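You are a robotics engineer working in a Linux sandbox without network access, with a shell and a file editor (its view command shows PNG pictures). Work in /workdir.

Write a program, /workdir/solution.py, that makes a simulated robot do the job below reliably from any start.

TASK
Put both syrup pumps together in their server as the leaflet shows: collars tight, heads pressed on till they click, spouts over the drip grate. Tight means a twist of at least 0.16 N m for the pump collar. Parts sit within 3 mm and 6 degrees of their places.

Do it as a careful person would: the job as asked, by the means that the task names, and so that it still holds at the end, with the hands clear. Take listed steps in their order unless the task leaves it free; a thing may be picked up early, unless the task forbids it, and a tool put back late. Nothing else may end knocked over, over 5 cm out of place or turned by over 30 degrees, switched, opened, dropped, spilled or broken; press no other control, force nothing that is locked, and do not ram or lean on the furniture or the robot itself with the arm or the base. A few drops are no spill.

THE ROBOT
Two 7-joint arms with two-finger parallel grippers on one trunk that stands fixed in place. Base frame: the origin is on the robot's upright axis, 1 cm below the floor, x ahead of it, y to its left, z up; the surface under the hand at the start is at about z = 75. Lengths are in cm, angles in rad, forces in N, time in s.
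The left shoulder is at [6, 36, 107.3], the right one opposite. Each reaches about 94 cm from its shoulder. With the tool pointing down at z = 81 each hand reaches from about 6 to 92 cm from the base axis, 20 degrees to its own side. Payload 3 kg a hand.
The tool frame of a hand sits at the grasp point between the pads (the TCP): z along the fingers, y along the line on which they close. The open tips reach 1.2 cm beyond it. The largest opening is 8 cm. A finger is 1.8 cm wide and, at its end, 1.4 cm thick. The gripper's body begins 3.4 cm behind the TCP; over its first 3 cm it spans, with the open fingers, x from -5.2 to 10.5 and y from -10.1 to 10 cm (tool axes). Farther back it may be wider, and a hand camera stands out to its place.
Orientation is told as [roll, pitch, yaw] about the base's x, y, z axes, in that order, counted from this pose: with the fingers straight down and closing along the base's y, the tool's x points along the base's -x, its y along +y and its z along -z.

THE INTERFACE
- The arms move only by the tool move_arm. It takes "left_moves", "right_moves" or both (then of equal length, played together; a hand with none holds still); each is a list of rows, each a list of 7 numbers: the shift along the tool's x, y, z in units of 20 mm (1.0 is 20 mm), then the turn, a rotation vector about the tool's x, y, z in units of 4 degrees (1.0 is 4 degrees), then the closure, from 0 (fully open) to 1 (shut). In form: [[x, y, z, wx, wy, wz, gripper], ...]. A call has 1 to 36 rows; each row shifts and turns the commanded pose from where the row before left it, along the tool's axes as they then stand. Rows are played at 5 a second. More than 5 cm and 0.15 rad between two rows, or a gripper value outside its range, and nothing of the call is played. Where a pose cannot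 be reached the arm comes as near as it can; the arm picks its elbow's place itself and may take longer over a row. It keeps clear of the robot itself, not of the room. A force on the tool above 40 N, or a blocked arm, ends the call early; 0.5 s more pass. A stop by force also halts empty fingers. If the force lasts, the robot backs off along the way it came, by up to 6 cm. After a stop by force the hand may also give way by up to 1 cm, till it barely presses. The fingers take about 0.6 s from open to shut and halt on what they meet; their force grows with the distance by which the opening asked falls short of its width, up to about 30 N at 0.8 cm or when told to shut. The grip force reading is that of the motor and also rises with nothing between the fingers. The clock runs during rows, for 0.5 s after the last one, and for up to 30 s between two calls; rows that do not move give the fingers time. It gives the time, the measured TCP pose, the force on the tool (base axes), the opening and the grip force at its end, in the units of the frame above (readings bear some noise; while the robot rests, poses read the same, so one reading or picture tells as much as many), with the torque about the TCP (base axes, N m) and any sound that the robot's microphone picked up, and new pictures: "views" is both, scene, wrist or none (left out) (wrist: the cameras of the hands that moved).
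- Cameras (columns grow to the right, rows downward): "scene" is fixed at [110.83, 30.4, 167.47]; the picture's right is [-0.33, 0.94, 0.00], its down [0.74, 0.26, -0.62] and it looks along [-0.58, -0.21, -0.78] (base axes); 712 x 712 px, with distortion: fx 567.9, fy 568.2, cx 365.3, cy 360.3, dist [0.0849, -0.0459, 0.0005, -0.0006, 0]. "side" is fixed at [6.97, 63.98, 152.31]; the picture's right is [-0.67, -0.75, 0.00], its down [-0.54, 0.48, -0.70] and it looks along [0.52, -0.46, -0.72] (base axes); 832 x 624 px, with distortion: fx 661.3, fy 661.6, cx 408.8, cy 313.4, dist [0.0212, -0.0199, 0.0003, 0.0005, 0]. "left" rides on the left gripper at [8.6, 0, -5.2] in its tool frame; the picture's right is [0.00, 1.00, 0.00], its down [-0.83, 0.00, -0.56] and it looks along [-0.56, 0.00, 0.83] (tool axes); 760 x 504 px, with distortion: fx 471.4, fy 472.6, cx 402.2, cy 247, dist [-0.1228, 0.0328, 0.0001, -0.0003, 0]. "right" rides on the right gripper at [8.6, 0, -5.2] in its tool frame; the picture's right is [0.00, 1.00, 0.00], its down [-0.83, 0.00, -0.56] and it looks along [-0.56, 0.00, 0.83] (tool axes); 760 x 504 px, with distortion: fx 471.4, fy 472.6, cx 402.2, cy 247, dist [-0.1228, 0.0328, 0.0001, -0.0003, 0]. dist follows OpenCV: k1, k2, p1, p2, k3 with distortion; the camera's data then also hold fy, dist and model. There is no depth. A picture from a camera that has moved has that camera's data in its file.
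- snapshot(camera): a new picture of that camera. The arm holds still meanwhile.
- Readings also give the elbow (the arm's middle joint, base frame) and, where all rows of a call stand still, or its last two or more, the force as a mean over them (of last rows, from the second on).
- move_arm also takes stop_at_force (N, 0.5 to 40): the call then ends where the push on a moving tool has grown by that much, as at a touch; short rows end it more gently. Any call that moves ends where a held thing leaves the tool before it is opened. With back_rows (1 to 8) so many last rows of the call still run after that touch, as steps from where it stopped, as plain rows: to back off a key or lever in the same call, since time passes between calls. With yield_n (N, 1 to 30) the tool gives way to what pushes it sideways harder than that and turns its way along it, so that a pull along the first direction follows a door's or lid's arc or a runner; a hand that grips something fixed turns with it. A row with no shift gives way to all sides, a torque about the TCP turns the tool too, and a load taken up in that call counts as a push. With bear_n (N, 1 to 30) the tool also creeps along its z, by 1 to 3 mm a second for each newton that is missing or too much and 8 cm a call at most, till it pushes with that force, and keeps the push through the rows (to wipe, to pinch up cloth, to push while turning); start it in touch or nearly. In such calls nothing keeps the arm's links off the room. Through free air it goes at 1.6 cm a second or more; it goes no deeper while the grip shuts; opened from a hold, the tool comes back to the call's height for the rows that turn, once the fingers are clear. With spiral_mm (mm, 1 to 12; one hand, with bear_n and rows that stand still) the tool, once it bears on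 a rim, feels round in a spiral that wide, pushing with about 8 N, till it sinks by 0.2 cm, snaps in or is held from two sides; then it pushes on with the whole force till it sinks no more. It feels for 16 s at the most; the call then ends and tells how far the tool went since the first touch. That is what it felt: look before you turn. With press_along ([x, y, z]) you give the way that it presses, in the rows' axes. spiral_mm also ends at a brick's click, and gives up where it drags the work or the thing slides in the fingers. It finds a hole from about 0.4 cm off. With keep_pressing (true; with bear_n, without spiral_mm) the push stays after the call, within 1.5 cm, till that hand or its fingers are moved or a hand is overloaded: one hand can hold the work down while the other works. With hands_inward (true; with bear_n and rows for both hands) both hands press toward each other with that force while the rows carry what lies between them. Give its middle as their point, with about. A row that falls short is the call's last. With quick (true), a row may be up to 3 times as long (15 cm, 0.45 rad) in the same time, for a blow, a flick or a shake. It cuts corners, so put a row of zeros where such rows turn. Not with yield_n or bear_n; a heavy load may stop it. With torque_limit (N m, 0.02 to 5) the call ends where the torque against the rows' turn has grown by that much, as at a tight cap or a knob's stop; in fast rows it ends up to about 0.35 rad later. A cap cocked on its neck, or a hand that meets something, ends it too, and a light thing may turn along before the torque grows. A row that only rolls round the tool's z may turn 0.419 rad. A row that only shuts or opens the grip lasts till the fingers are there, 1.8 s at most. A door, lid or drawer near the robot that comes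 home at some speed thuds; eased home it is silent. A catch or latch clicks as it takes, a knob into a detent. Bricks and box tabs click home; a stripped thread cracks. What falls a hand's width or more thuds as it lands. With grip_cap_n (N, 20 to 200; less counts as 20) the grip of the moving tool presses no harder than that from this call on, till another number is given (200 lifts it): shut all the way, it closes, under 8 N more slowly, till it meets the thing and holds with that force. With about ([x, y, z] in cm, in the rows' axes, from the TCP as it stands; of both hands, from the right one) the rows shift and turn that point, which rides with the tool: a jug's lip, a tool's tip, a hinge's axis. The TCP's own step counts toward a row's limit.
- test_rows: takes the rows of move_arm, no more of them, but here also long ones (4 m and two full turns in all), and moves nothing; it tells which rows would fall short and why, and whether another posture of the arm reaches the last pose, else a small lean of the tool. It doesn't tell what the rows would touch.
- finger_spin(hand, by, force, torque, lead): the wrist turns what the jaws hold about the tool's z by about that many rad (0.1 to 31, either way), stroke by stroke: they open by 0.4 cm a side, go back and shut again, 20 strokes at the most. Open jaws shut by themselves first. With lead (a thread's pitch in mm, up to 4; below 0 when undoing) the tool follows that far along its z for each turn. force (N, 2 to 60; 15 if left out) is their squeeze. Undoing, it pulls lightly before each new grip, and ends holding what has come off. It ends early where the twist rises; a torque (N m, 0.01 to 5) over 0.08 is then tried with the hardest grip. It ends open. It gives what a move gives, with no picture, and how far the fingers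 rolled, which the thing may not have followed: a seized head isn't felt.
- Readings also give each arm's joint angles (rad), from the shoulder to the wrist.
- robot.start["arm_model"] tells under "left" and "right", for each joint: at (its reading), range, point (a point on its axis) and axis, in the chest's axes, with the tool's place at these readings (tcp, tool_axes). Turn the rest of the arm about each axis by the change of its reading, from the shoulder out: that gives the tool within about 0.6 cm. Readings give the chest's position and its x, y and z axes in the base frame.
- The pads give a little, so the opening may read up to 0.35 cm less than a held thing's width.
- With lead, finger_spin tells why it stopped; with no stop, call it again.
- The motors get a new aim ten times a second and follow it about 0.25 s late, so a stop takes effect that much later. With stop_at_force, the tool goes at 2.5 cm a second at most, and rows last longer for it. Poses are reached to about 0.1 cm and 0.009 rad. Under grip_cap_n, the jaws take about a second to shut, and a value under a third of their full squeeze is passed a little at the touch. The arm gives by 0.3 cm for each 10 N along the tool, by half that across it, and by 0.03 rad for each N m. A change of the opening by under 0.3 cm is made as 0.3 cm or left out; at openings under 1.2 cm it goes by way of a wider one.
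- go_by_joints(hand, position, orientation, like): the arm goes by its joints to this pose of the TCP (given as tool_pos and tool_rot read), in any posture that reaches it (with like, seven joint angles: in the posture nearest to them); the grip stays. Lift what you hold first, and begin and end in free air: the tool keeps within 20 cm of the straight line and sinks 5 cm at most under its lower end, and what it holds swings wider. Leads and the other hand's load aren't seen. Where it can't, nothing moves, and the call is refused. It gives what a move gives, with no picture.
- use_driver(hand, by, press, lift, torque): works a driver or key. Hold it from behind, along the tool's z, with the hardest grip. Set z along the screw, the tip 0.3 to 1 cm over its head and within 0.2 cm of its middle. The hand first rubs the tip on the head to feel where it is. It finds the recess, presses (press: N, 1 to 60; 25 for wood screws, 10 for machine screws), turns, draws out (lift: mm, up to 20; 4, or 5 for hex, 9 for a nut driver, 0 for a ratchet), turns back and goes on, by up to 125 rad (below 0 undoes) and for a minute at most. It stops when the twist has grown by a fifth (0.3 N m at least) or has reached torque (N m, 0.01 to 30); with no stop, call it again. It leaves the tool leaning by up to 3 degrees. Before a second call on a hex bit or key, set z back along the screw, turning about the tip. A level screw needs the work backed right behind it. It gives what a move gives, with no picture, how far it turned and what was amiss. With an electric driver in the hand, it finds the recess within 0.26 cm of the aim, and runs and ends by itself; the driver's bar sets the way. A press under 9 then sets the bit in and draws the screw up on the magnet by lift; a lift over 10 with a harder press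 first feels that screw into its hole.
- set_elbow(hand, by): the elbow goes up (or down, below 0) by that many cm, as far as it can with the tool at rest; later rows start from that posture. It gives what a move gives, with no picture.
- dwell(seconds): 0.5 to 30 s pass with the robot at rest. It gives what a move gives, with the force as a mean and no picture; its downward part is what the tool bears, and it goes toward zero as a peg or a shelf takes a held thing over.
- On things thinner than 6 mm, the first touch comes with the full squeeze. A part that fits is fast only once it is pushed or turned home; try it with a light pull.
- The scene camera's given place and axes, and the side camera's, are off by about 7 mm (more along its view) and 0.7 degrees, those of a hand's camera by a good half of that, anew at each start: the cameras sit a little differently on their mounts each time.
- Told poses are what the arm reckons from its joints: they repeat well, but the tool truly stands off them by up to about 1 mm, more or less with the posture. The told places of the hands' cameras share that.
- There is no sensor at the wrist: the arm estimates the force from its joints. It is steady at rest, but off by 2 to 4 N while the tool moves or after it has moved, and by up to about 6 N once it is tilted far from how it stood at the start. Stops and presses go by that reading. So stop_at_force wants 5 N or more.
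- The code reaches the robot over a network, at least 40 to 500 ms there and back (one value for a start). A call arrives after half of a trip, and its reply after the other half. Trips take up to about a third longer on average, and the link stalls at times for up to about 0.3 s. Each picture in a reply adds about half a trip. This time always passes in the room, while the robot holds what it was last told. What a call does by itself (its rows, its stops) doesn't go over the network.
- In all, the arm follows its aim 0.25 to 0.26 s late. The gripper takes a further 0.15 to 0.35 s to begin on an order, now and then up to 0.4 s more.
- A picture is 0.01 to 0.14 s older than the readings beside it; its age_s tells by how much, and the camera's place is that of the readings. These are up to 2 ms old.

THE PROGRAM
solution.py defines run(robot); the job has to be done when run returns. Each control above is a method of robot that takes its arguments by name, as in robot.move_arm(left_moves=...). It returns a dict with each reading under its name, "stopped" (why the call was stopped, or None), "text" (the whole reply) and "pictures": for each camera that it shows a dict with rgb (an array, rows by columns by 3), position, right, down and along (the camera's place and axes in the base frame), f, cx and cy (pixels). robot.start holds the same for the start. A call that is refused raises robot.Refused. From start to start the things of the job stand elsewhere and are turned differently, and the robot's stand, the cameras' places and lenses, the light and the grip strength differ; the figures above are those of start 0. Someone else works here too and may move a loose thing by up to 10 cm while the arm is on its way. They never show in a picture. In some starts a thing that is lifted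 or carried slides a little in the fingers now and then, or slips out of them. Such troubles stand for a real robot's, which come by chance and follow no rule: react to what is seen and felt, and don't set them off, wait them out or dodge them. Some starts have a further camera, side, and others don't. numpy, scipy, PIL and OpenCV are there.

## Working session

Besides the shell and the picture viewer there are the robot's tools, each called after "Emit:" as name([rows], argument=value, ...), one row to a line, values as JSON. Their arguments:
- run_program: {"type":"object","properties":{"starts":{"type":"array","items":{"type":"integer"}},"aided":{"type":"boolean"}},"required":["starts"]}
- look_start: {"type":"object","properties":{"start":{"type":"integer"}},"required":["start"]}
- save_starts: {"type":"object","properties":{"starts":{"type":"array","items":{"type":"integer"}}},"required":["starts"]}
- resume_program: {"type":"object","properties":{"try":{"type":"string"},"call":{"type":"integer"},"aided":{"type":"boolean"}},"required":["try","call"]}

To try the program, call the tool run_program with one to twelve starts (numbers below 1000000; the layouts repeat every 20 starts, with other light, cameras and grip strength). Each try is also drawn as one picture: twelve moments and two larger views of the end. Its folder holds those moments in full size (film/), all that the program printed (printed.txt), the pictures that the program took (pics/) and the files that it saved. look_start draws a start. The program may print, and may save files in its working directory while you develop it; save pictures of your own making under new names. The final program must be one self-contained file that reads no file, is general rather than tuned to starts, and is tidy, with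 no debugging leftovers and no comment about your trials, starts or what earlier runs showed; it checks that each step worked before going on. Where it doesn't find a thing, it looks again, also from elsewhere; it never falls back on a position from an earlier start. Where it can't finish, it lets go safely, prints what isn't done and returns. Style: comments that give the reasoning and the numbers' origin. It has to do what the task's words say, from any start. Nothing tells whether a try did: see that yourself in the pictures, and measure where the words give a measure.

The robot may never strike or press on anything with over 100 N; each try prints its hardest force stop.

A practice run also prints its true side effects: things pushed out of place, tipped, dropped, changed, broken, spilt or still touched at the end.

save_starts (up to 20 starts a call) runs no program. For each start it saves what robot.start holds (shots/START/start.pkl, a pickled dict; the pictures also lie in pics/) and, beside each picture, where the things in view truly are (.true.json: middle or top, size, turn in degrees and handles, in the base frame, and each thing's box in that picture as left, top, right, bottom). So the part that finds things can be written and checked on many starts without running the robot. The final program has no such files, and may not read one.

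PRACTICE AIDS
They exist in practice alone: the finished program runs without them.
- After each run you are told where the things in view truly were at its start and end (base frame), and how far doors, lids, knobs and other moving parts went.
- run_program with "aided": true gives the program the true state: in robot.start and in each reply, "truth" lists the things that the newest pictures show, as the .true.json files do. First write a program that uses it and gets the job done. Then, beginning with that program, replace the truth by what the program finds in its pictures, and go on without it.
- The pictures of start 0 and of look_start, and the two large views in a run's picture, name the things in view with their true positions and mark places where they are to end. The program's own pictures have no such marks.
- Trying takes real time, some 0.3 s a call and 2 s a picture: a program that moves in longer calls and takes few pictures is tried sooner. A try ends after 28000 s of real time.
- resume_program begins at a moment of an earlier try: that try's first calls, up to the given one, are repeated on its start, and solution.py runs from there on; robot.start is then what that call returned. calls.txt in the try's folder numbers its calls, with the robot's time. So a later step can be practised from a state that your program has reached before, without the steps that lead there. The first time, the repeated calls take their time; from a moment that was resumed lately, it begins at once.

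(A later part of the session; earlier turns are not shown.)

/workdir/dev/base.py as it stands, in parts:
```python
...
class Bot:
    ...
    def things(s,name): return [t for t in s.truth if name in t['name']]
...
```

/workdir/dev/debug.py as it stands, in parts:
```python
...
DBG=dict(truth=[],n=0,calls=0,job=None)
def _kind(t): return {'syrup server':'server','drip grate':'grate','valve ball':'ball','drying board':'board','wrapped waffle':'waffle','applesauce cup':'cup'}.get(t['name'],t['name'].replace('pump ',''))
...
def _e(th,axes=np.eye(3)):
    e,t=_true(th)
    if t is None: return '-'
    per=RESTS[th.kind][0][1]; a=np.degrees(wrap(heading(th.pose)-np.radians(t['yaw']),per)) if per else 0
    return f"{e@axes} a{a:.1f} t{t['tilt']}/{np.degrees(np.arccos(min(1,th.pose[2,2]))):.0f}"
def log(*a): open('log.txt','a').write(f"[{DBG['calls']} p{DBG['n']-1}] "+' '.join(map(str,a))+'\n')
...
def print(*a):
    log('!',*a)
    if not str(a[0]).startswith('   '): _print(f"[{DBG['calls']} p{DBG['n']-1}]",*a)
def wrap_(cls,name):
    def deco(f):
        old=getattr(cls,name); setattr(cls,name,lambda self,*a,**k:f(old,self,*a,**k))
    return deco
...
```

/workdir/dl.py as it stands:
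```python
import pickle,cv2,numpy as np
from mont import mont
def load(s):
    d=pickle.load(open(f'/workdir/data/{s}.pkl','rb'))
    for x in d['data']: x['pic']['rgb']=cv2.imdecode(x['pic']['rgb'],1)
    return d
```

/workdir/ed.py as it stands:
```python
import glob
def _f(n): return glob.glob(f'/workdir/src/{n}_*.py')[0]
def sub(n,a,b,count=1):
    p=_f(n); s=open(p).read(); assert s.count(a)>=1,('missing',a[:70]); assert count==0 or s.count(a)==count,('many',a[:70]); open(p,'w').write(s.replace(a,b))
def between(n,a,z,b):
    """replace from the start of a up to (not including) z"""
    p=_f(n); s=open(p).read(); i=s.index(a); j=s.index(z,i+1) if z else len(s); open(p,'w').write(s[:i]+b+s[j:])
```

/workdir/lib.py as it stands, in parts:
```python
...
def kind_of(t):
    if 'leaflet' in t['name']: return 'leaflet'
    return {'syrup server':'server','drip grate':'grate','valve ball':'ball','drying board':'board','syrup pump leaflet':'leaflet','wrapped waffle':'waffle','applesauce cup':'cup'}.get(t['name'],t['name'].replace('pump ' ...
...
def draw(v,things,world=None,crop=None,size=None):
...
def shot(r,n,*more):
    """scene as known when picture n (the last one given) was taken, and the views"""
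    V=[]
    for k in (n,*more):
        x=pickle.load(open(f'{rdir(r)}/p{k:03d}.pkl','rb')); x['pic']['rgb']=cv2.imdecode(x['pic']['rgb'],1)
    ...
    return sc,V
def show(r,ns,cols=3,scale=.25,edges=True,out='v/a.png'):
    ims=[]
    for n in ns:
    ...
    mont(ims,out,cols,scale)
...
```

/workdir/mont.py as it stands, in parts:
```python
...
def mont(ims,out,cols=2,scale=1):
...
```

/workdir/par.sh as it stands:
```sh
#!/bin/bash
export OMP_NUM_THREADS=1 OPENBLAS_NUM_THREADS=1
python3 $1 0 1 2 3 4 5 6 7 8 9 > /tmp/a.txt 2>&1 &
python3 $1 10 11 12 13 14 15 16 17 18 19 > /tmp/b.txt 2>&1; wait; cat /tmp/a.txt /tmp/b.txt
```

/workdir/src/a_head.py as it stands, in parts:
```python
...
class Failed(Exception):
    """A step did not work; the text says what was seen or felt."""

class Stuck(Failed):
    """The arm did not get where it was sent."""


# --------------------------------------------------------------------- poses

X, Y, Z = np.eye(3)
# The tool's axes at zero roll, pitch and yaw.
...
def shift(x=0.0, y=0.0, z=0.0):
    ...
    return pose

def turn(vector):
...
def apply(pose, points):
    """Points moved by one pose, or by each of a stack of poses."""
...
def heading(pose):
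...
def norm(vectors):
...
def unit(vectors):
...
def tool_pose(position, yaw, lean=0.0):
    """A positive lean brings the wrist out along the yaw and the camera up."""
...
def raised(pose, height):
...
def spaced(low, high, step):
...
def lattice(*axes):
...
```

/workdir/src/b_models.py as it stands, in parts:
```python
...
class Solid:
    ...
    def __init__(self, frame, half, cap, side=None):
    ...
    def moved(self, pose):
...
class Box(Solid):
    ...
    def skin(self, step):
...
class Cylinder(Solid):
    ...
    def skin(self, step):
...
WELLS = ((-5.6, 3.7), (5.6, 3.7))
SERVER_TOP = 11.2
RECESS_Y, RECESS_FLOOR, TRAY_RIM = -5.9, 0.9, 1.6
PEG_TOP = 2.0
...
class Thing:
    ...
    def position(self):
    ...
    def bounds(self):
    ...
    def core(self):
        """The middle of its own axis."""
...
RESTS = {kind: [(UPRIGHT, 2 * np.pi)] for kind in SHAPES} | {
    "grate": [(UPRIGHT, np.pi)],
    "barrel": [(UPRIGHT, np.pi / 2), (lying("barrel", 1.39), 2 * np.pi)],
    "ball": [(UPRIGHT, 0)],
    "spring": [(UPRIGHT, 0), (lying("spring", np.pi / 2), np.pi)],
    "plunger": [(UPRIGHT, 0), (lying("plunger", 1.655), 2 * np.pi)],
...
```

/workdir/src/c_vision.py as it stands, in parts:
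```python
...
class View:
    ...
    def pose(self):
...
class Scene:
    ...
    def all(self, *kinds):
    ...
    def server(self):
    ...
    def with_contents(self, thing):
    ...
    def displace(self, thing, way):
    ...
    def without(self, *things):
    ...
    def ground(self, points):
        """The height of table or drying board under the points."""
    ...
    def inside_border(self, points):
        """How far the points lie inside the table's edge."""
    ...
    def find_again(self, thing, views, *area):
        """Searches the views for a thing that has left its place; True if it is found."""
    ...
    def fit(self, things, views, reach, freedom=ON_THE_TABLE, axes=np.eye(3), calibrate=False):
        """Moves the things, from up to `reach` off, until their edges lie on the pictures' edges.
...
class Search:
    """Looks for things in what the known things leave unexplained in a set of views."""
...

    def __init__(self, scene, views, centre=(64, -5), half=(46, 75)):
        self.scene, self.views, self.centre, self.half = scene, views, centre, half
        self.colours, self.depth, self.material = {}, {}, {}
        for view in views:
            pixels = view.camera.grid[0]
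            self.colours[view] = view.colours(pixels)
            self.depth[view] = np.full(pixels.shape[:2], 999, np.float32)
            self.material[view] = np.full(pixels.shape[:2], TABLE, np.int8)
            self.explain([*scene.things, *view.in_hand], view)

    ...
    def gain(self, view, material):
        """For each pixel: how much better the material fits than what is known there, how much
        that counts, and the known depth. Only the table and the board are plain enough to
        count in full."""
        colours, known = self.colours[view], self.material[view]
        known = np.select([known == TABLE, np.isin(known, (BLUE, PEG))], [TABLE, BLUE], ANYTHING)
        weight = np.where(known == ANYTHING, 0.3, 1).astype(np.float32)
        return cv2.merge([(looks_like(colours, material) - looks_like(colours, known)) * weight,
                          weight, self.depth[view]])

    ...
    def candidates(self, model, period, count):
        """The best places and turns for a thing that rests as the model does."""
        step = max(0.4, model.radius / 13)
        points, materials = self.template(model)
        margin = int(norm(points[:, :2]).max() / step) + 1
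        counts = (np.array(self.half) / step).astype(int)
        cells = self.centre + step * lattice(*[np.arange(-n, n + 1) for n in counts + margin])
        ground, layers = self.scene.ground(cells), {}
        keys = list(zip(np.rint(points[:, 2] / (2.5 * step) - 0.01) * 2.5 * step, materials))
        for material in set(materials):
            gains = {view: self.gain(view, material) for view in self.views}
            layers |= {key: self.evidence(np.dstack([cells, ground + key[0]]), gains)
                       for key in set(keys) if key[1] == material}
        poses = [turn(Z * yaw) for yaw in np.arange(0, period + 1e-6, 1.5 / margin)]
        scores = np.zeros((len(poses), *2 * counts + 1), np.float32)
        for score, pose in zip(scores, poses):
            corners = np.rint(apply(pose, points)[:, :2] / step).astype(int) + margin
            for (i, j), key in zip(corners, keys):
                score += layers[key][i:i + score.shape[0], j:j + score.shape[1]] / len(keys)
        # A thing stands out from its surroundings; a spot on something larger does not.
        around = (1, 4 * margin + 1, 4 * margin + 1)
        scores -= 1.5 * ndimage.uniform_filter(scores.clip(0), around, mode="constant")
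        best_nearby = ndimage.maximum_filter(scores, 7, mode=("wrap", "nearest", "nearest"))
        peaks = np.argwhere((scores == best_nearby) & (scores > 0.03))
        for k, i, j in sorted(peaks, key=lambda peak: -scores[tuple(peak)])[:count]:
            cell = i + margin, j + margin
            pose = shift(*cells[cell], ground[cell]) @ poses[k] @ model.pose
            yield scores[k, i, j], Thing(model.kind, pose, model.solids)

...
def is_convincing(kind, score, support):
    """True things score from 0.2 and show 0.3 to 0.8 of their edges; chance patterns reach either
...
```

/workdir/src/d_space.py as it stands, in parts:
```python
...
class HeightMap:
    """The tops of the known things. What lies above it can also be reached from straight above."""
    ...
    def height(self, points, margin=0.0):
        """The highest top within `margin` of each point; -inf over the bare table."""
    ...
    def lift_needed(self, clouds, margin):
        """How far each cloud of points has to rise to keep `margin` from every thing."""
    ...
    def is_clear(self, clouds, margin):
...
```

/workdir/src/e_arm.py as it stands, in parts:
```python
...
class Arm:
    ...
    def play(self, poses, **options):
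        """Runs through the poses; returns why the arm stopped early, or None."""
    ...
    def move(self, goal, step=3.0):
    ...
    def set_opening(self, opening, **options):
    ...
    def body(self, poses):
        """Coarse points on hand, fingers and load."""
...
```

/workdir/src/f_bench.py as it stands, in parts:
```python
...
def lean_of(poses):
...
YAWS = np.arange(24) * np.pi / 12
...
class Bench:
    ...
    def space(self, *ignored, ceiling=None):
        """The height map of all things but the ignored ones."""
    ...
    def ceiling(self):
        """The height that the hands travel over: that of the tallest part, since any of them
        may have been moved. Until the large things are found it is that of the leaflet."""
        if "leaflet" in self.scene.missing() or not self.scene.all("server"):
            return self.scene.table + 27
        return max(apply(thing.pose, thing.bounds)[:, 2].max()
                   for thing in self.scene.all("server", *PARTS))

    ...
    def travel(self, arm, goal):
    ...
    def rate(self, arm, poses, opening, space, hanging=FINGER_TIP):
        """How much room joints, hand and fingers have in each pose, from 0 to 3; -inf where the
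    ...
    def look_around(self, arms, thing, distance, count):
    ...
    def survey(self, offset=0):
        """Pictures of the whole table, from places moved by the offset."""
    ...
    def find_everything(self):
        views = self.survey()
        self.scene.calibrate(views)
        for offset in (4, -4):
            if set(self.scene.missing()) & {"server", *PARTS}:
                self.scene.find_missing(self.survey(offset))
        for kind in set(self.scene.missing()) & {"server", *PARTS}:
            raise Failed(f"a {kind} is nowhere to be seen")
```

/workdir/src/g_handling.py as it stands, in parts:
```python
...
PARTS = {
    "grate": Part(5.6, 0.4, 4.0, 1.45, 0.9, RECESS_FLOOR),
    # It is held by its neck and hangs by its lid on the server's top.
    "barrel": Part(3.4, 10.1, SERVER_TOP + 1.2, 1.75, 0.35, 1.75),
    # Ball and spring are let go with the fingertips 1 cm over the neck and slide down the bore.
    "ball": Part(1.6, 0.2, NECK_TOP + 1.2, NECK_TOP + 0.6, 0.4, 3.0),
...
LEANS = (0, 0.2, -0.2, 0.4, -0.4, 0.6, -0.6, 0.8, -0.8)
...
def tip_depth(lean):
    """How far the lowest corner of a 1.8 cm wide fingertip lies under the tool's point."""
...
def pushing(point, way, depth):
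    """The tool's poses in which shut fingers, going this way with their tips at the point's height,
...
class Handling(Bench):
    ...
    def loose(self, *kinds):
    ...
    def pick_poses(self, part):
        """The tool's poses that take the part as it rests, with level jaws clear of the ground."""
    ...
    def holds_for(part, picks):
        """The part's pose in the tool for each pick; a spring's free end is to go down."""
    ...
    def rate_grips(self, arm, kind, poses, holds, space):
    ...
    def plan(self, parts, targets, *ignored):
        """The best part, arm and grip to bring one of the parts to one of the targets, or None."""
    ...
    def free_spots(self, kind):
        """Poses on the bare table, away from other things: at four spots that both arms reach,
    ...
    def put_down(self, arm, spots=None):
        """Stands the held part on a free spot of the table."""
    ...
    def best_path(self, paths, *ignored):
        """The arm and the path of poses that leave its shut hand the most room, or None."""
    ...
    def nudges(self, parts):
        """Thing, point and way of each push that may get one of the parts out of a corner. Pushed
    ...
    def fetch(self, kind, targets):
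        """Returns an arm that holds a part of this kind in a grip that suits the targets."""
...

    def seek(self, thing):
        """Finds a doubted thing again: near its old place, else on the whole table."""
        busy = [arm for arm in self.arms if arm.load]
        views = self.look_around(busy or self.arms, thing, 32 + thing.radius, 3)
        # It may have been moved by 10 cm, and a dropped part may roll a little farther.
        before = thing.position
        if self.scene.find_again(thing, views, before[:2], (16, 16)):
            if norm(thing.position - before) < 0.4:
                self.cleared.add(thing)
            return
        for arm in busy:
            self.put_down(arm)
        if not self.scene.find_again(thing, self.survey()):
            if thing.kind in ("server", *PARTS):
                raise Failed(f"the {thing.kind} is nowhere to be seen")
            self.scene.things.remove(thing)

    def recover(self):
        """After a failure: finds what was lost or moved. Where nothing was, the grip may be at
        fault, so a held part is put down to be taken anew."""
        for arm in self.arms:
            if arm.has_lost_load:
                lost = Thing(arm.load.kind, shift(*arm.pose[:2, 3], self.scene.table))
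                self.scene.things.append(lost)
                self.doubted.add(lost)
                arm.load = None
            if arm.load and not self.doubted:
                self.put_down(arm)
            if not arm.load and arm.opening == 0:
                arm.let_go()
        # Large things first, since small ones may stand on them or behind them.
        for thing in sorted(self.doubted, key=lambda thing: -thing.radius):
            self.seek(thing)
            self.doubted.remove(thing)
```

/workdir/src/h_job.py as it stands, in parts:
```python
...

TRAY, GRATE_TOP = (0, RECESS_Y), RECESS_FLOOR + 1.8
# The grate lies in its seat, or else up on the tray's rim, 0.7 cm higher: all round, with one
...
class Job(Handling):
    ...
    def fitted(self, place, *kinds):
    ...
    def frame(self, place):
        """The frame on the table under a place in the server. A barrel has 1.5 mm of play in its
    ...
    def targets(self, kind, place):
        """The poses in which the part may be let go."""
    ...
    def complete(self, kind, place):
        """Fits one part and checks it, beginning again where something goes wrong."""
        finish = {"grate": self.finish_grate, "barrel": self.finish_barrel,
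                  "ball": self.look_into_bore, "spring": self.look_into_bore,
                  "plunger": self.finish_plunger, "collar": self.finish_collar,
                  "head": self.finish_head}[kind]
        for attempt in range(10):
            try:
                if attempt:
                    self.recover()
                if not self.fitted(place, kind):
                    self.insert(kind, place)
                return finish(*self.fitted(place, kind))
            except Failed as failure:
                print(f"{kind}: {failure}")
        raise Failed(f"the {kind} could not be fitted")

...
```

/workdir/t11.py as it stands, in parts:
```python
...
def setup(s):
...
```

View /workdir/v/a.png

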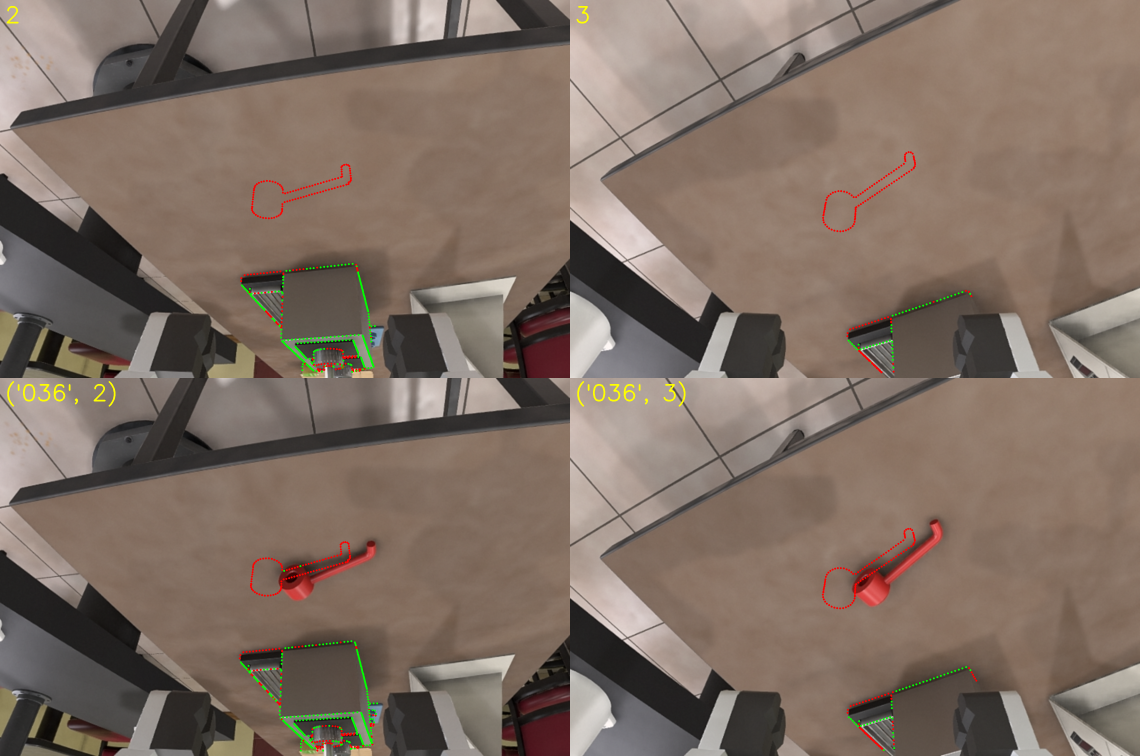

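```bash
cd /workdir && ls runs/037_start56 runs/037_start56/pics | head -12; head -8 runs/037_start56/calls.txt; sed -n 668,680p runs/037_start56/calls.txt; python3 -c "
from lib import *
mont([cv2.imread(sorted(glob.glob(f'runs/{r}_start56/pics/*left.png'))[0]) for r in ('036','037')],'v/a.png',2,.8)"
```

```text
runs/037_start56:
calls.txt
film
film.png
log.txt
p002.pkl
p003.pkl
p004.pkl
p005.pkl
p006.pkl
p007.pkl
p008.pkl
1 0.2 s snapshot
2 0.4 s snapshot
3 3.2 s go_by_joints
4 5.1 s go_by_joints
5 8.9 s go_by_joints
6 10.2 s dwell
7 10.4 s snapshot
8 12.3 s go_by_joints
668 1204.9 s move_arm
669 1206.9 s move_arm
670 1209.2 s move_arm
671 1209.4 s snapshot
672 1209.6 s snapshot
673 1210.9 s go_by_joints
674 1213.5 s go_by_joints
675 1215.8 s move_arm
676 1217.1 s dwell
677 1217.2 s snapshot
678 1218.8 s go_by_joints
679 1220.2 s dwell
680 1220.4 s snapshot
```

View /workdir/v/a.png

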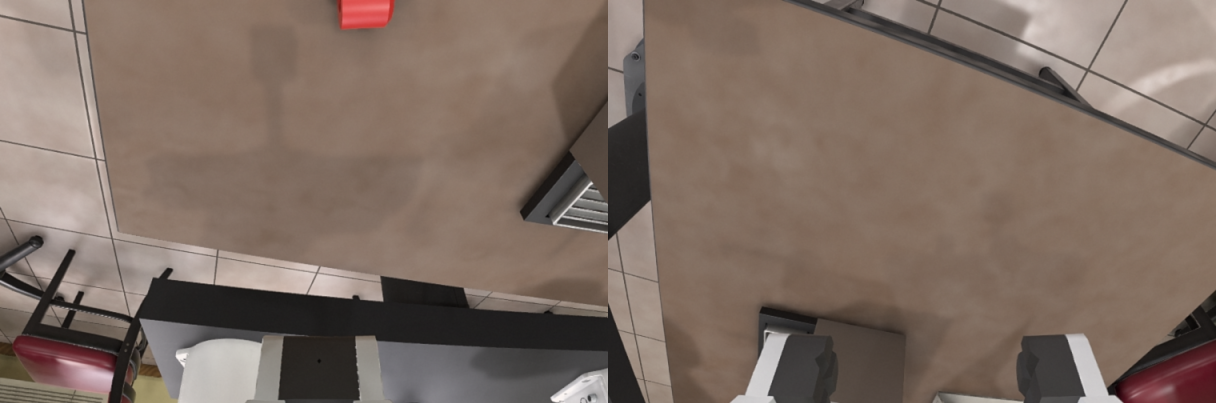

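```bash
cd /workdir && ls runs/037_start56/pics | head -4; python3 -c "
from lib import *
import re
f=lambda r:sorted(glob.glob(f'runs/{r}_start56/pics/*left.png'),key=lambda s:int(re.findall(r'(\d+)_left',s)[0]))[0]
print(f('037'))
mont([cv2.imread(f(r)) for r in ('036','037')],'v/a.png',2,.6)"
```

```text
1001_right.json
1001_right.png
1004_right.json
1004_right.png
runs/037_start56/pics/729_left.png
```

View /workdir/v/a.png

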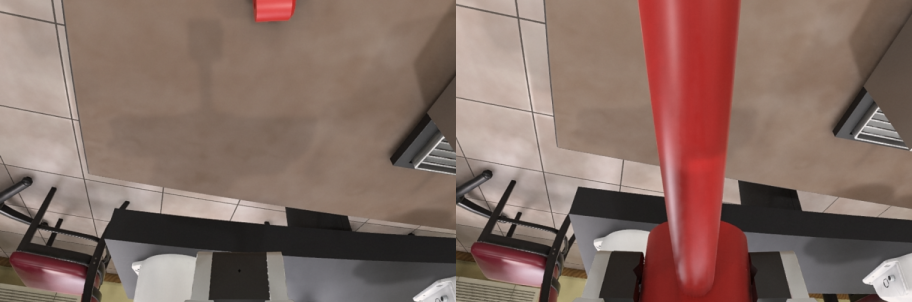

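```bash
cd /workdir && cat > e4.py <<'EOF'
from ed import *
sub('a','''class Stuck(Failed):
    """The arm did not get where it was sent."""
''','''class Stuck(Failed):
    """The arm did not get where it was sent."""


class Lost(Failed):
    """A needed thing was looked for everywhere, so there is no use in trying again."""
''')
sub('c','''    def __init__(self, scene, views, centre=(64, -5), half=(46, 75)):
        self.scene, self.views, self.centre, self.half = scene, views, centre, half
''','''    def __init__(self, scene, views, centre=(64, -5), half=(46, 75), level=0):
        """With a level, the search is for things that rest that high up on something else."""
        self.scene, self.views, self.centre, self.half, self.level = scene, views, centre, half, level
''')
sub('c','''        known = np.select([known == TABLE, np.isin(known, (BLUE, PEG))], [TABLE, BLUE], ANYTHING)
''','''        if not self.level:
            known = np.select([known == TABLE, np.isin(known, (BLUE, PEG))], [TABLE, BLUE], ANYTHING)
''')
sub('c','''        ground, layers = self.scene.ground(cells), {}
''','''        ground, layers = np.maximum(self.scene.ground(cells), self.scene.table + self.level), {}
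''')
sub('b','''RECESS_Y, RECESS_FLOOR, TRAY_RIM = -5.9, 0.9, 1.6''','''RECESS_Y, RECESS_FLOOR, TRAY_RIM, GRATE_TOP = -5.9, 0.9, 1.6, 2.7''')
sub('h','''TRAY, GRATE_TOP = (0, RECESS_Y), RECESS_FLOOR + 1.8''','''TRAY = (0, RECESS_Y)''')
between('g','    def seek(','    def recover(','''    def searches(self, thing):
        """Views, and where in them to search, for a thing that is not near its old place: on the
        whole table, round and on the server, and on the table again from other sides."""
        yield self.survey(),
        if thing.kind in PARTS:
            views = self.look_around(self.arms, self.scene.server, 38, 4)
            for level in (0, GRATE_TOP, SERVER_TOP + 0.2):  # the last also serves for the lids
                yield views, self.scene.server.position[:2], (18, 18), level
        for offset in (4, -4) if thing.kind in ("server", *PARTS) else ():
            yield self.survey(offset),

    def seek(self, thing):
        """Finds a doubted thing again."""
        busy = [arm for arm in self.arms if arm.load]
        views = self.look_around(busy or self.arms, thing, 32 + thing.radius, 3)
        # It may have been moved by 10 cm, and a dropped part may roll a little farther.
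        before = thing.position
        if self.scene.find_again(thing, views, before[:2], (16, 16)):
            if norm(thing.position - before) < 0.4:
                self.cleared.add(thing)
            return
        for arm in busy:
            self.put_down(arm)
        if not any(self.scene.find_again(thing, *search) for search in self.searches(thing)):
            if thing.kind in ("server", *PARTS):
                raise Lost(f"the {thing.kind} is nowhere to be seen")
            self.scene.things.remove(thing)

''')
sub('h','''            except Failed as failure:
                print(f"{kind}: {failure}")''','''            except Lost:
                raise
            except Failed as failure:
                print(f"{kind}: {failure}")''')
sub('f','raise Failed(f"a {kind} is nowhere','raise Lost(f"a {kind} is nowhere')
EOF
python3 e4.py; cat > t46.py <<'EOF'
from lib import *
import sys
def probe(r,ns,kind,levels=(0,),centre=None,half=16,n=2,pic=True):
    sc,V=shot(r,*ns); T={tuple(t['centre']):t for v in V for t in v.x['truth'] if kind_of(t)==kind}
    print('truth',[(np.array(t['centre'])-Z*sc.table,t['tilt'],t['yaw']) for t in T.values()])
    h=[t for t in sc.all(kind) if not t.fitted]; t=max(h,key=lambda t:min([norm(t.middle-c) for c in T]+[99])); sc.things.remove(t); F=[]
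    for level in levels:
        S=Search(sc,V,t.position[:2] if centre is None else centre,(half,half),level)
        for k,(rest,per) in enumerate(RESTS[kind]):
            for score,th in S.candidates(Thing(kind,rest),per,n):
                s=sc.fit([th],V,.58+th.radius/12); F.append((score*s,th)); print(level,k,round(score,2),round(s,2),th.middle-Z*sc.table,th.pose[:3,2],'OK'*bool(is_convincing(kind,score,s)))
    if pic and F: f=max(F,key=lambda e:e[0])[1]; mont([draw(v,[f],sc.things+[f],f,500) for v in V[:4]],'v/a.png',4,1)
    return sc,V
if __name__=='__main__': probe('035_57',(25,26,27),'barrel',(0,2.7,11.4))
EOF
python3 t46.py
```

```text
truth [(array([63.5 , 10.7 , 17.08]), 0, -168.0), (array([64.9 , 35.1 ,  5.78]), 0, -123.0)]
0 0 0.05 0.1 [54.1   8.09  5.8 ] [0. 0. 1.] 
11.4 0 0.4 0.58 [63.49 10.7  17.2 ] [0. 0. 1.] OK
11.4 1 0.2 0.09 [63.93 10.51 15.1 ] [-0.98 -0.    0.18] 
11.4 1 0.18 0.08 [66.03 10.48 15.1 ] [-0.7   0.69  0.18] 
```

View /workdir/v/a.png

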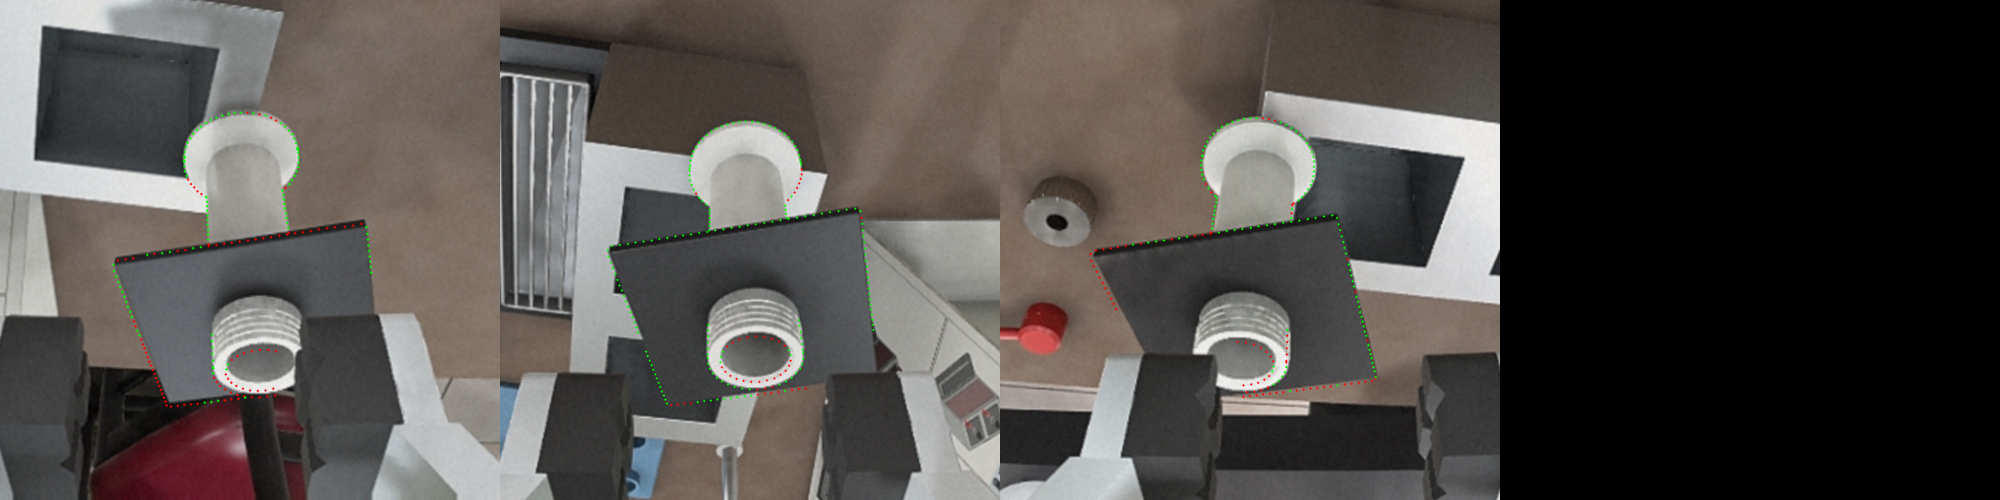

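```bash
cd /workdir && cat > e5.py <<'EOF'
from ed import *
sub('f','''        may have been moved. Until the large things are found it is that of the leaflet."""''','''        may have been moved, and a lost one may stand on the server. Until the large things are
        found it is that of the leaflet."""''')
sub('f','''        return max(apply(thing.pose, thing.bounds)[:, 2].max()
                   for thing in self.scene.all("server", *PARTS))''','''        tops = [apply(thing.pose, thing.bounds)[:, 2].max()
                for thing in self.scene.all("server", *PARTS)]
        return max(tops + [self.scene.table + SERVER_TOP + part.bounds[1, 2]
                           for part in self.doubted if part.kind in PARTS])''')
sub('h','for attempt in range(10):','for attempt in range(14):')
EOF
python3 e5.py; cat > dev/x9.py <<'EOF'
# practice only: lets each part fall once, to exercise the recovery
DROP=dict(n=0,done=[],broken=set(),rng=None)
TIMES=globals().get('TIMES') or dict(head=2)
def _tr(kind): 
    T=DBG['job'].scene.table; return [(np.array(t['centre'])-Z*T,t['tilt']) for t in DBG['truth'] if _kind(t)==kind]
@wrap_(Job,'line_up')
def _(old,self,arm,place,targets):
    if DROP.pop('open',0): log('RECOVERED',arm.load.kind)
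    if DROP['n']<=0:
        if place in DROP['broken']: self.put_down(arm); DROP['done'].append(self.scene.things[-1]); raise StopIteration
        return old(self,arm,place,targets)
    DROP['n']-=1; rng=DROP['rng']; kind=arm.load.kind; way=(self.frame(place)-arm.pose)[:3,3]*(1,1,0)
    if rng.random()<.72:
        h=rng.uniform(3,9); arm.move(raised(arm.pose,h)); step=np.r_[rng.normal(0,.25,2),1.]; how=f'lift {h:.0f}'
        g=arm.aim@turn(np.r_[rng.normal(0,.1,2),0])
        if self.space().is_clear(arm.body(np.array([g,shift(*4*step)@g])),.4): arm.move(g)
        else: step=Z
    else:
        f=rng.uniform(.2,1); g=shift(*unit(way)*max(norm(way)*f-7,0))@arm.pose; g=raised(g,self.space(ceiling=self.ceiling).lift_needed(arm.body(g[None]),2.4)[0]+.5); self.travel(arm,g); step=unit(way)*2; how=f'carry {f:.1f}'
    load,arm.load=arm.load,None; arm.opening=min(arm.gap+1.5,8); a=arm.aim
    try: arm.play([shift(*step*k)@a for k in range(1,5)]); arm.set_opening(0)
    finally: arm.load=load
    log('DROP',kind,how,arm.pose[:3,3],arm.gap); DROP['open']=1; raise Failed('dropped for practice')
@wrap_(Handling,'loose')
def _(old,self,*k): return [p for p in old(self,*k) if not(k and p in DROP['done'])]
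@wrap_(Job,'finish_collar')
def _(old,self,c): pass
@wrap_(Job,'complete')
def _(old,self,kind,place):
    if DROP['rng'] is None: DROP['rng']=np.random.default_rng(int(self.scene.table*1e5)%99991)
    if self.fitted(place,kind) or not self.loose(kind): return
    DROP['n']=TIMES.get(kind,1)
    try: old(self,kind,place)
    except StopIteration: pass
    except Failed as f:
        if str(f)=='until': raise
        print('GAVE UP',kind,f); DROP.pop('open',0)
        if kind in('barrel','spring','plunger','ball'): DROP['broken'].add(place)
        gone=[t for t in self.doubted if t.kind in PARTS]; self.scene.things=self.scene.without(*gone); self.doubted-=set(gone)
        for a in self.arms:
            if a.load and not a.has_lost_load: self.put_down(a)
_print2=_print
def _print(*a):
    if 'GAVE' in str(a) or 'Stopped' in str(a): _print2(*a)
EOF
cat >> dev/debug.py <<'EOF'
@wrap_(Handling,'seek')
def _(old,self,thing):
    n=DBG['n']
    try: old(self,thing); log('found',thing.kind,f'p{n}',thing.middle-Z*self.scene.table,_e(thing))
    except Lost: log('LOST',thing.kind,f'p{n}'); raise
@wrap_(Handling,'push')
def _(old,self,thing,arm,path): log('push',thing.kind,arm.hand,(path[-1]-path[0])[:3,3],lean_of(path[0]).round(1)); old(self,thing,arm,path)
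EOF
cat > t47.py <<'EOF'
from t11 import *
import time
# dry: the wedged plunger of 035_59
sc,V=shot('035_59',68); job,_=setup(19)
st=pickle.load(open(sorted(glob.glob('runs/035_start59/p*.pkl'))[-1],'rb')); sc,V=shot('035_59',67,68,69); job.scene=sc
p=[t for t in sc.all('plunger') if not t.fitted]; print([t.position for t in p]); print(sc.find_again(p[-1],V,p[-1].position[:2],(16,16)),p[-1].middle)
for k in range(4):
    t0=time.time()
    try: job.fetch('plunger',job.targets('plunger',WELLS[1])); print('ok',LOG); break
    except Failed as f: print(f,LOG,round(time.time()-t0),p[-1].middle); job.doubted.clear()
EOF
python3 t47.py 2>&1 | tail -12 | cut -c1-200;  python3 -c "
from lib import *
show('035_59',[67,68,69],3,.28,False)"
```

```text
[array([64.04, -4.39, 72.95])]
True [68.44  2.01 74.01]
no hand can get at the plunger [] 18 [68.44  2.01 74.01]
no hand can get at the plunger [] 18 [68.44  2.01 74.01]
no hand can get at the plunger [] 17 [68.44  2.01 74.01]
no hand can get at the plunger [] 17 [68.44  2.01 74.01]
```

View /workdir/v/a.png

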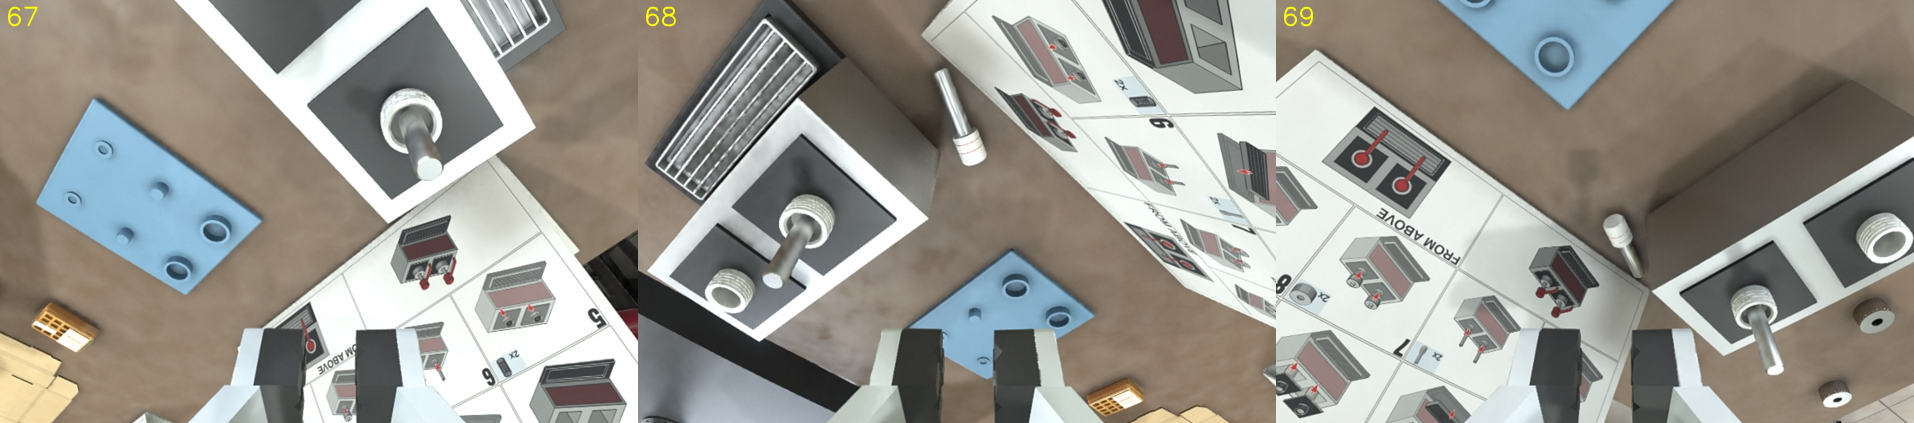

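```bash
cd /workdir && cat > t48.py <<'EOF'
from t11 import *
job,_=setup(19); sc,V=shot('035_59',67,68,69); job.scene=sc
p=[t for t in sc.all('plunger') if not t.fitted]; sc.find_again(p[-1],V,p[-1].position[:2],(16,16)); P=p[-1]
print(P.pose[:3,2],sc.server.position,heading(sc.server.pose),sc.all('leaflet')[0].position,heading(sc.all('leaflet')[0].pose))
for thing,point,way in job.nudges(p):
    group=sc.with_contents(thing); steps=np.array([shift(*way*s) for s in spaced(0,1,2/norm(way))])
    b=job.space(*group).lift_needed(apply(steps[1:],thing.foot),.4).max()
    sc.displace(thing,way); h=bool(job.plan(p,job.free_spots('plunger'),*job.loose())); sc.displace(thing,-way)
    st=pushing(point-unit(way),way,1.5)
    print(thing.kind,point[:2],way[:2],'blocked'*int(b>.7),'helps'*h,'start'*bool(job.best_path(st[:,None],*group)),'path'*bool(job.best_path(steps@st[:,None],*group)))
for z in (.5,1.5,2.5,4,6,8):
    top=apply(P.pose,Z*z)[0]+Z*(1.2 if z<2.8 else .7); st=np.array([tool_pose(top+Z*tip_depth(l),y,l) for l in LEANS for y in YAWS]); print(z,[np.isfinite(job.rate(a,st,0,job.space(P))).sum() for a in job.arms])
EOF
python3 t48.py 2>&1 | cut -c1-160
```

```text
[ 0.49  0.87 -0.08] [53.5  11.24 72.95] 3.054033381342881 [ 81.62 -11.63  72.95] -1.5379109854702475
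plunger [66.26 -1.83] [1.98 3.48] blocked  start 
plunger [70.62  5.85] [-1.98 -3.48]    
plunger [66.26 -1.83] [3.95 6.96] blocked  start 
plunger [70.62  5.85] [-3.95 -6.96]  helps  
plunger [66.26 -1.83] [ 6.42 11.3 ] blocked helps start 
plunger [70.62  5.85] [ -6.42 -11.3 ]  helps  
plunger [69.05  1.66] [-3.48  1.98] blocked   
plunger [67.83  2.36] [ 3.48 -1.98] blocked   
plunger [69.05  1.66] [-6.96  3.95] blocked   
plunger [67.83  2.36] [ 6.96 -3.95] blocked   
plunger [69.05  1.66] [-11.3    6.42] blocked   
plunger [67.83  2.36] [11.3  -6.42] blocked   
plunger [68.7   1.06] [-1.06  3.86]    
plunger [69.39  2.27] [-3.86 -1.06]    
plunger [68.18  2.96] [ 1.06 -3.86] blocked   
plunger [67.49  1.75] [3.86 1.06] blocked   
plunger [68.7   1.06] [-2.12  7.71] blocked   
plunger [69.39  2.27] [-7.71 -2.12] blocked   
plunger [68.18  2.96] [ 2.12 -7.71] blocked   
plunger [67.49  1.75] [7.71 2.12] blocked   
plunger [68.7   1.06] [-3.45 12.53] blocked   
plunger [69.39  2.27] [-12.53  -3.45] blocked   
plunger [68.18  2.96] [  3.45 -12.53] blocked   
plunger [67.49  1.75] [12.53  3.45] blocked   
server [54.35 20.91] [-0.35 -3.98]   start path
server [52.65  1.58] [0.35 3.98]   start path
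server [65.08  8.22] [-3.98  0.35]   start path
server [41.57 10.28] [ 3.98 -0.35] blocked  start path
server [54.35 20.91] [-0.17 -1.99]   start path
server [52.65  1.58] [0.17 1.99]   start path
server [65.08  8.22] [-1.99  0.17]   start path
server [41.57 10.28] [ 1.99 -0.17] blocked  start path
0.5 [np.int64(2), np.int64(2)]
1.5 [np.int64(1), np.int64(1)]
2.5 [np.int64(1), np.int64(1)]
4 [np.int64(0), np.int64(0)]
6 [np.int64(0), np.int64(0)]
8 [np.int64(0), np.int64(0)]
```

```bash
cd /workdir && cat > t49.py <<'EOF'
from t11 import *
# how often has a fallen part no grip at all?  writes the cases
def landing(job,sc,part,rng,rest):
    sp=job.space(part); a=rng.uniform(0,6.3); d=rng.rayleigh(5); R=turn(Z*rng.uniform(0,6.3))@rest; best=None
    for f in np.arange(0,d+.3,.3):
        p=part.core*(1,1,0)+f*np.array([np.cos(a),np.sin(a),0]); p[2]=sc.ground(p); t=Thing(part.kind,shift(*p)@R); B=apply(t.pose,skin(t.solids,.6))
        if (sp.height(B)-B[:,2]).max()<=.85 and sc.inside_border(B).min()>0: best=t
        elif best: break
    return best
def stage(job,sc,kind):
    K=list(PARTS); k=K.index(kind)
    sc.things=[t for t in sc.things if t.kind not in K[:k]]+[Thing(q,raised(job.frame(w),PARTS[q].seat),fitted=w) for q in K[:k] for w in ([TRAY] if q=='grate' else WELLS)]
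def can(job,t):
    P=job.pick_poses(t); sp=job.space(*job.loose())
    return len(P) and any(np.isfinite(job.rate_grips(a,t.kind,P,job.holds_for(t,P),sp)).any() for a in job.arms)
if __name__=='__main__':
  out=[]
  for s in map(int,sys.argv[1:]):
    job,sc=setup(s); rng=np.random.default_rng(s); line=[]
    for kind,rests in (('barrel',(1,1,1,1)),('ball',(0,0,0,0)),('spring',(1,1,1,1)),('plunger',(1,1,1,1)),('collar',(0,0,1,2)),('head',(0,0,1,2))):
        stage(job,sc,kind); bad=''
        for part in job.loose(kind):
            for r in rests:
                t=landing(job,sc,part,rng,RESTS[kind][r][0])
                if t is None: continue
                p0=part.pose; part.pose=t.pose
                if not can(job,part): bad+=str(r); out.append((s,kind,r,[(q.kind,q.pose,None,q.fitted) for q in sc.things],sc.things.index(part)))
                part.pose=p0
        line.append(f'{kind[:3]}:{bad}')
    print(s,*line,flush=True)
  pickle.dump(out,open(f'data/nogrip{sys.argv[1]}.pkl','wb'))
EOF
time ./par.sh t49.py
```

```text
0 bar: bal:0 spr:1 plu:1111 col: hea:
1 bar: bal:0 spr:11 plu: col: hea:
2 bar: bal: spr: plu:1111 col:1 hea:
3 bar:1 bal: spr:111 plu: col: hea:0
4 bar:1 bal: spr:1 plu:1 col:1 hea:
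5 bar: bal: spr:11 plu:11 col: hea:
6 bar:1 bal:00 spr:1 plu:11111 col: hea:2
7 bar: bal: spr: plu: col:11 hea:
8 bar: bal: spr:11111 plu:1111 col: hea:
9 bar: bal:0 spr: plu:11 col: hea:
10 bar: bal:0 spr:11 plu:1 col: hea:1
11 bar: bal: spr: plu: col:1 hea:
12 bar: bal:0 spr: plu:1 col:1 hea:1
13 bar: bal: spr:111 plu:11 col: hea:
14 bar: bal: spr:11 plu:111111 col: hea:
15 bar: bal:00 spr:11 plu:11 col: hea:
16 bar:1 bal: spr:111 plu:1 col: hea:
17 bar: bal: spr:1 plu:11 col: hea:
18 bar: bal: spr:1 plu:11111 col: hea:
19 bar: bal: spr: plu:111 col: hea:
real	1m15.289s
user	2m27.338s
sys	0m1.314s
```

```bash
cd /workdir && cat > t50.py <<'EOF'
from t49 import *
C=[c for f in('0','10') for c in pickle.load(open(f'data/nogrip{f}.pkl','rb'))]; J={}
def case(i):
    s,kind,r,th,k=C[i]
    if s not in J: J.clear(); J[s]=setup(s)
    job,sc=J[s]; sc.things=[Thing(*t) for t in th]; job.slid=np.zeros(3); job.doubted=set(); return job,sc,sc.things[k]
def pic(i,label=''):
    job,sc,p=case(i); G=lattice(np.arange(22,-22,-.2),np.arange(22,-22,-.2))+p.core[:2]
    h=np.nan_to_num(job.space().height(G)-sc.table,neginf=0); im=cv2.applyColorMap(np.uint8(np.sqrt(np.clip(h,0,27)/27)*255),cv2.COLORMAP_BONE)
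    im[np.isfinite(HeightMap([p],sc.table).height(G))]=(0,0,255); im[abs(sc.inside_border(G))<.2]=(0,255,255)
    cv2.putText(im,f'{i} {p.kind[:3]} {p.core[0]:.0f},{p.core[1]:.0f} {label}',(2,14),0,.45,(0,255,0),1); return im
if __name__=='__main__': print(len(C)); mont([pic(i) for i in range(0,len(C),2)],'v/a.png',8,1)
EOF
python3 t50.py
```

```text
97
```

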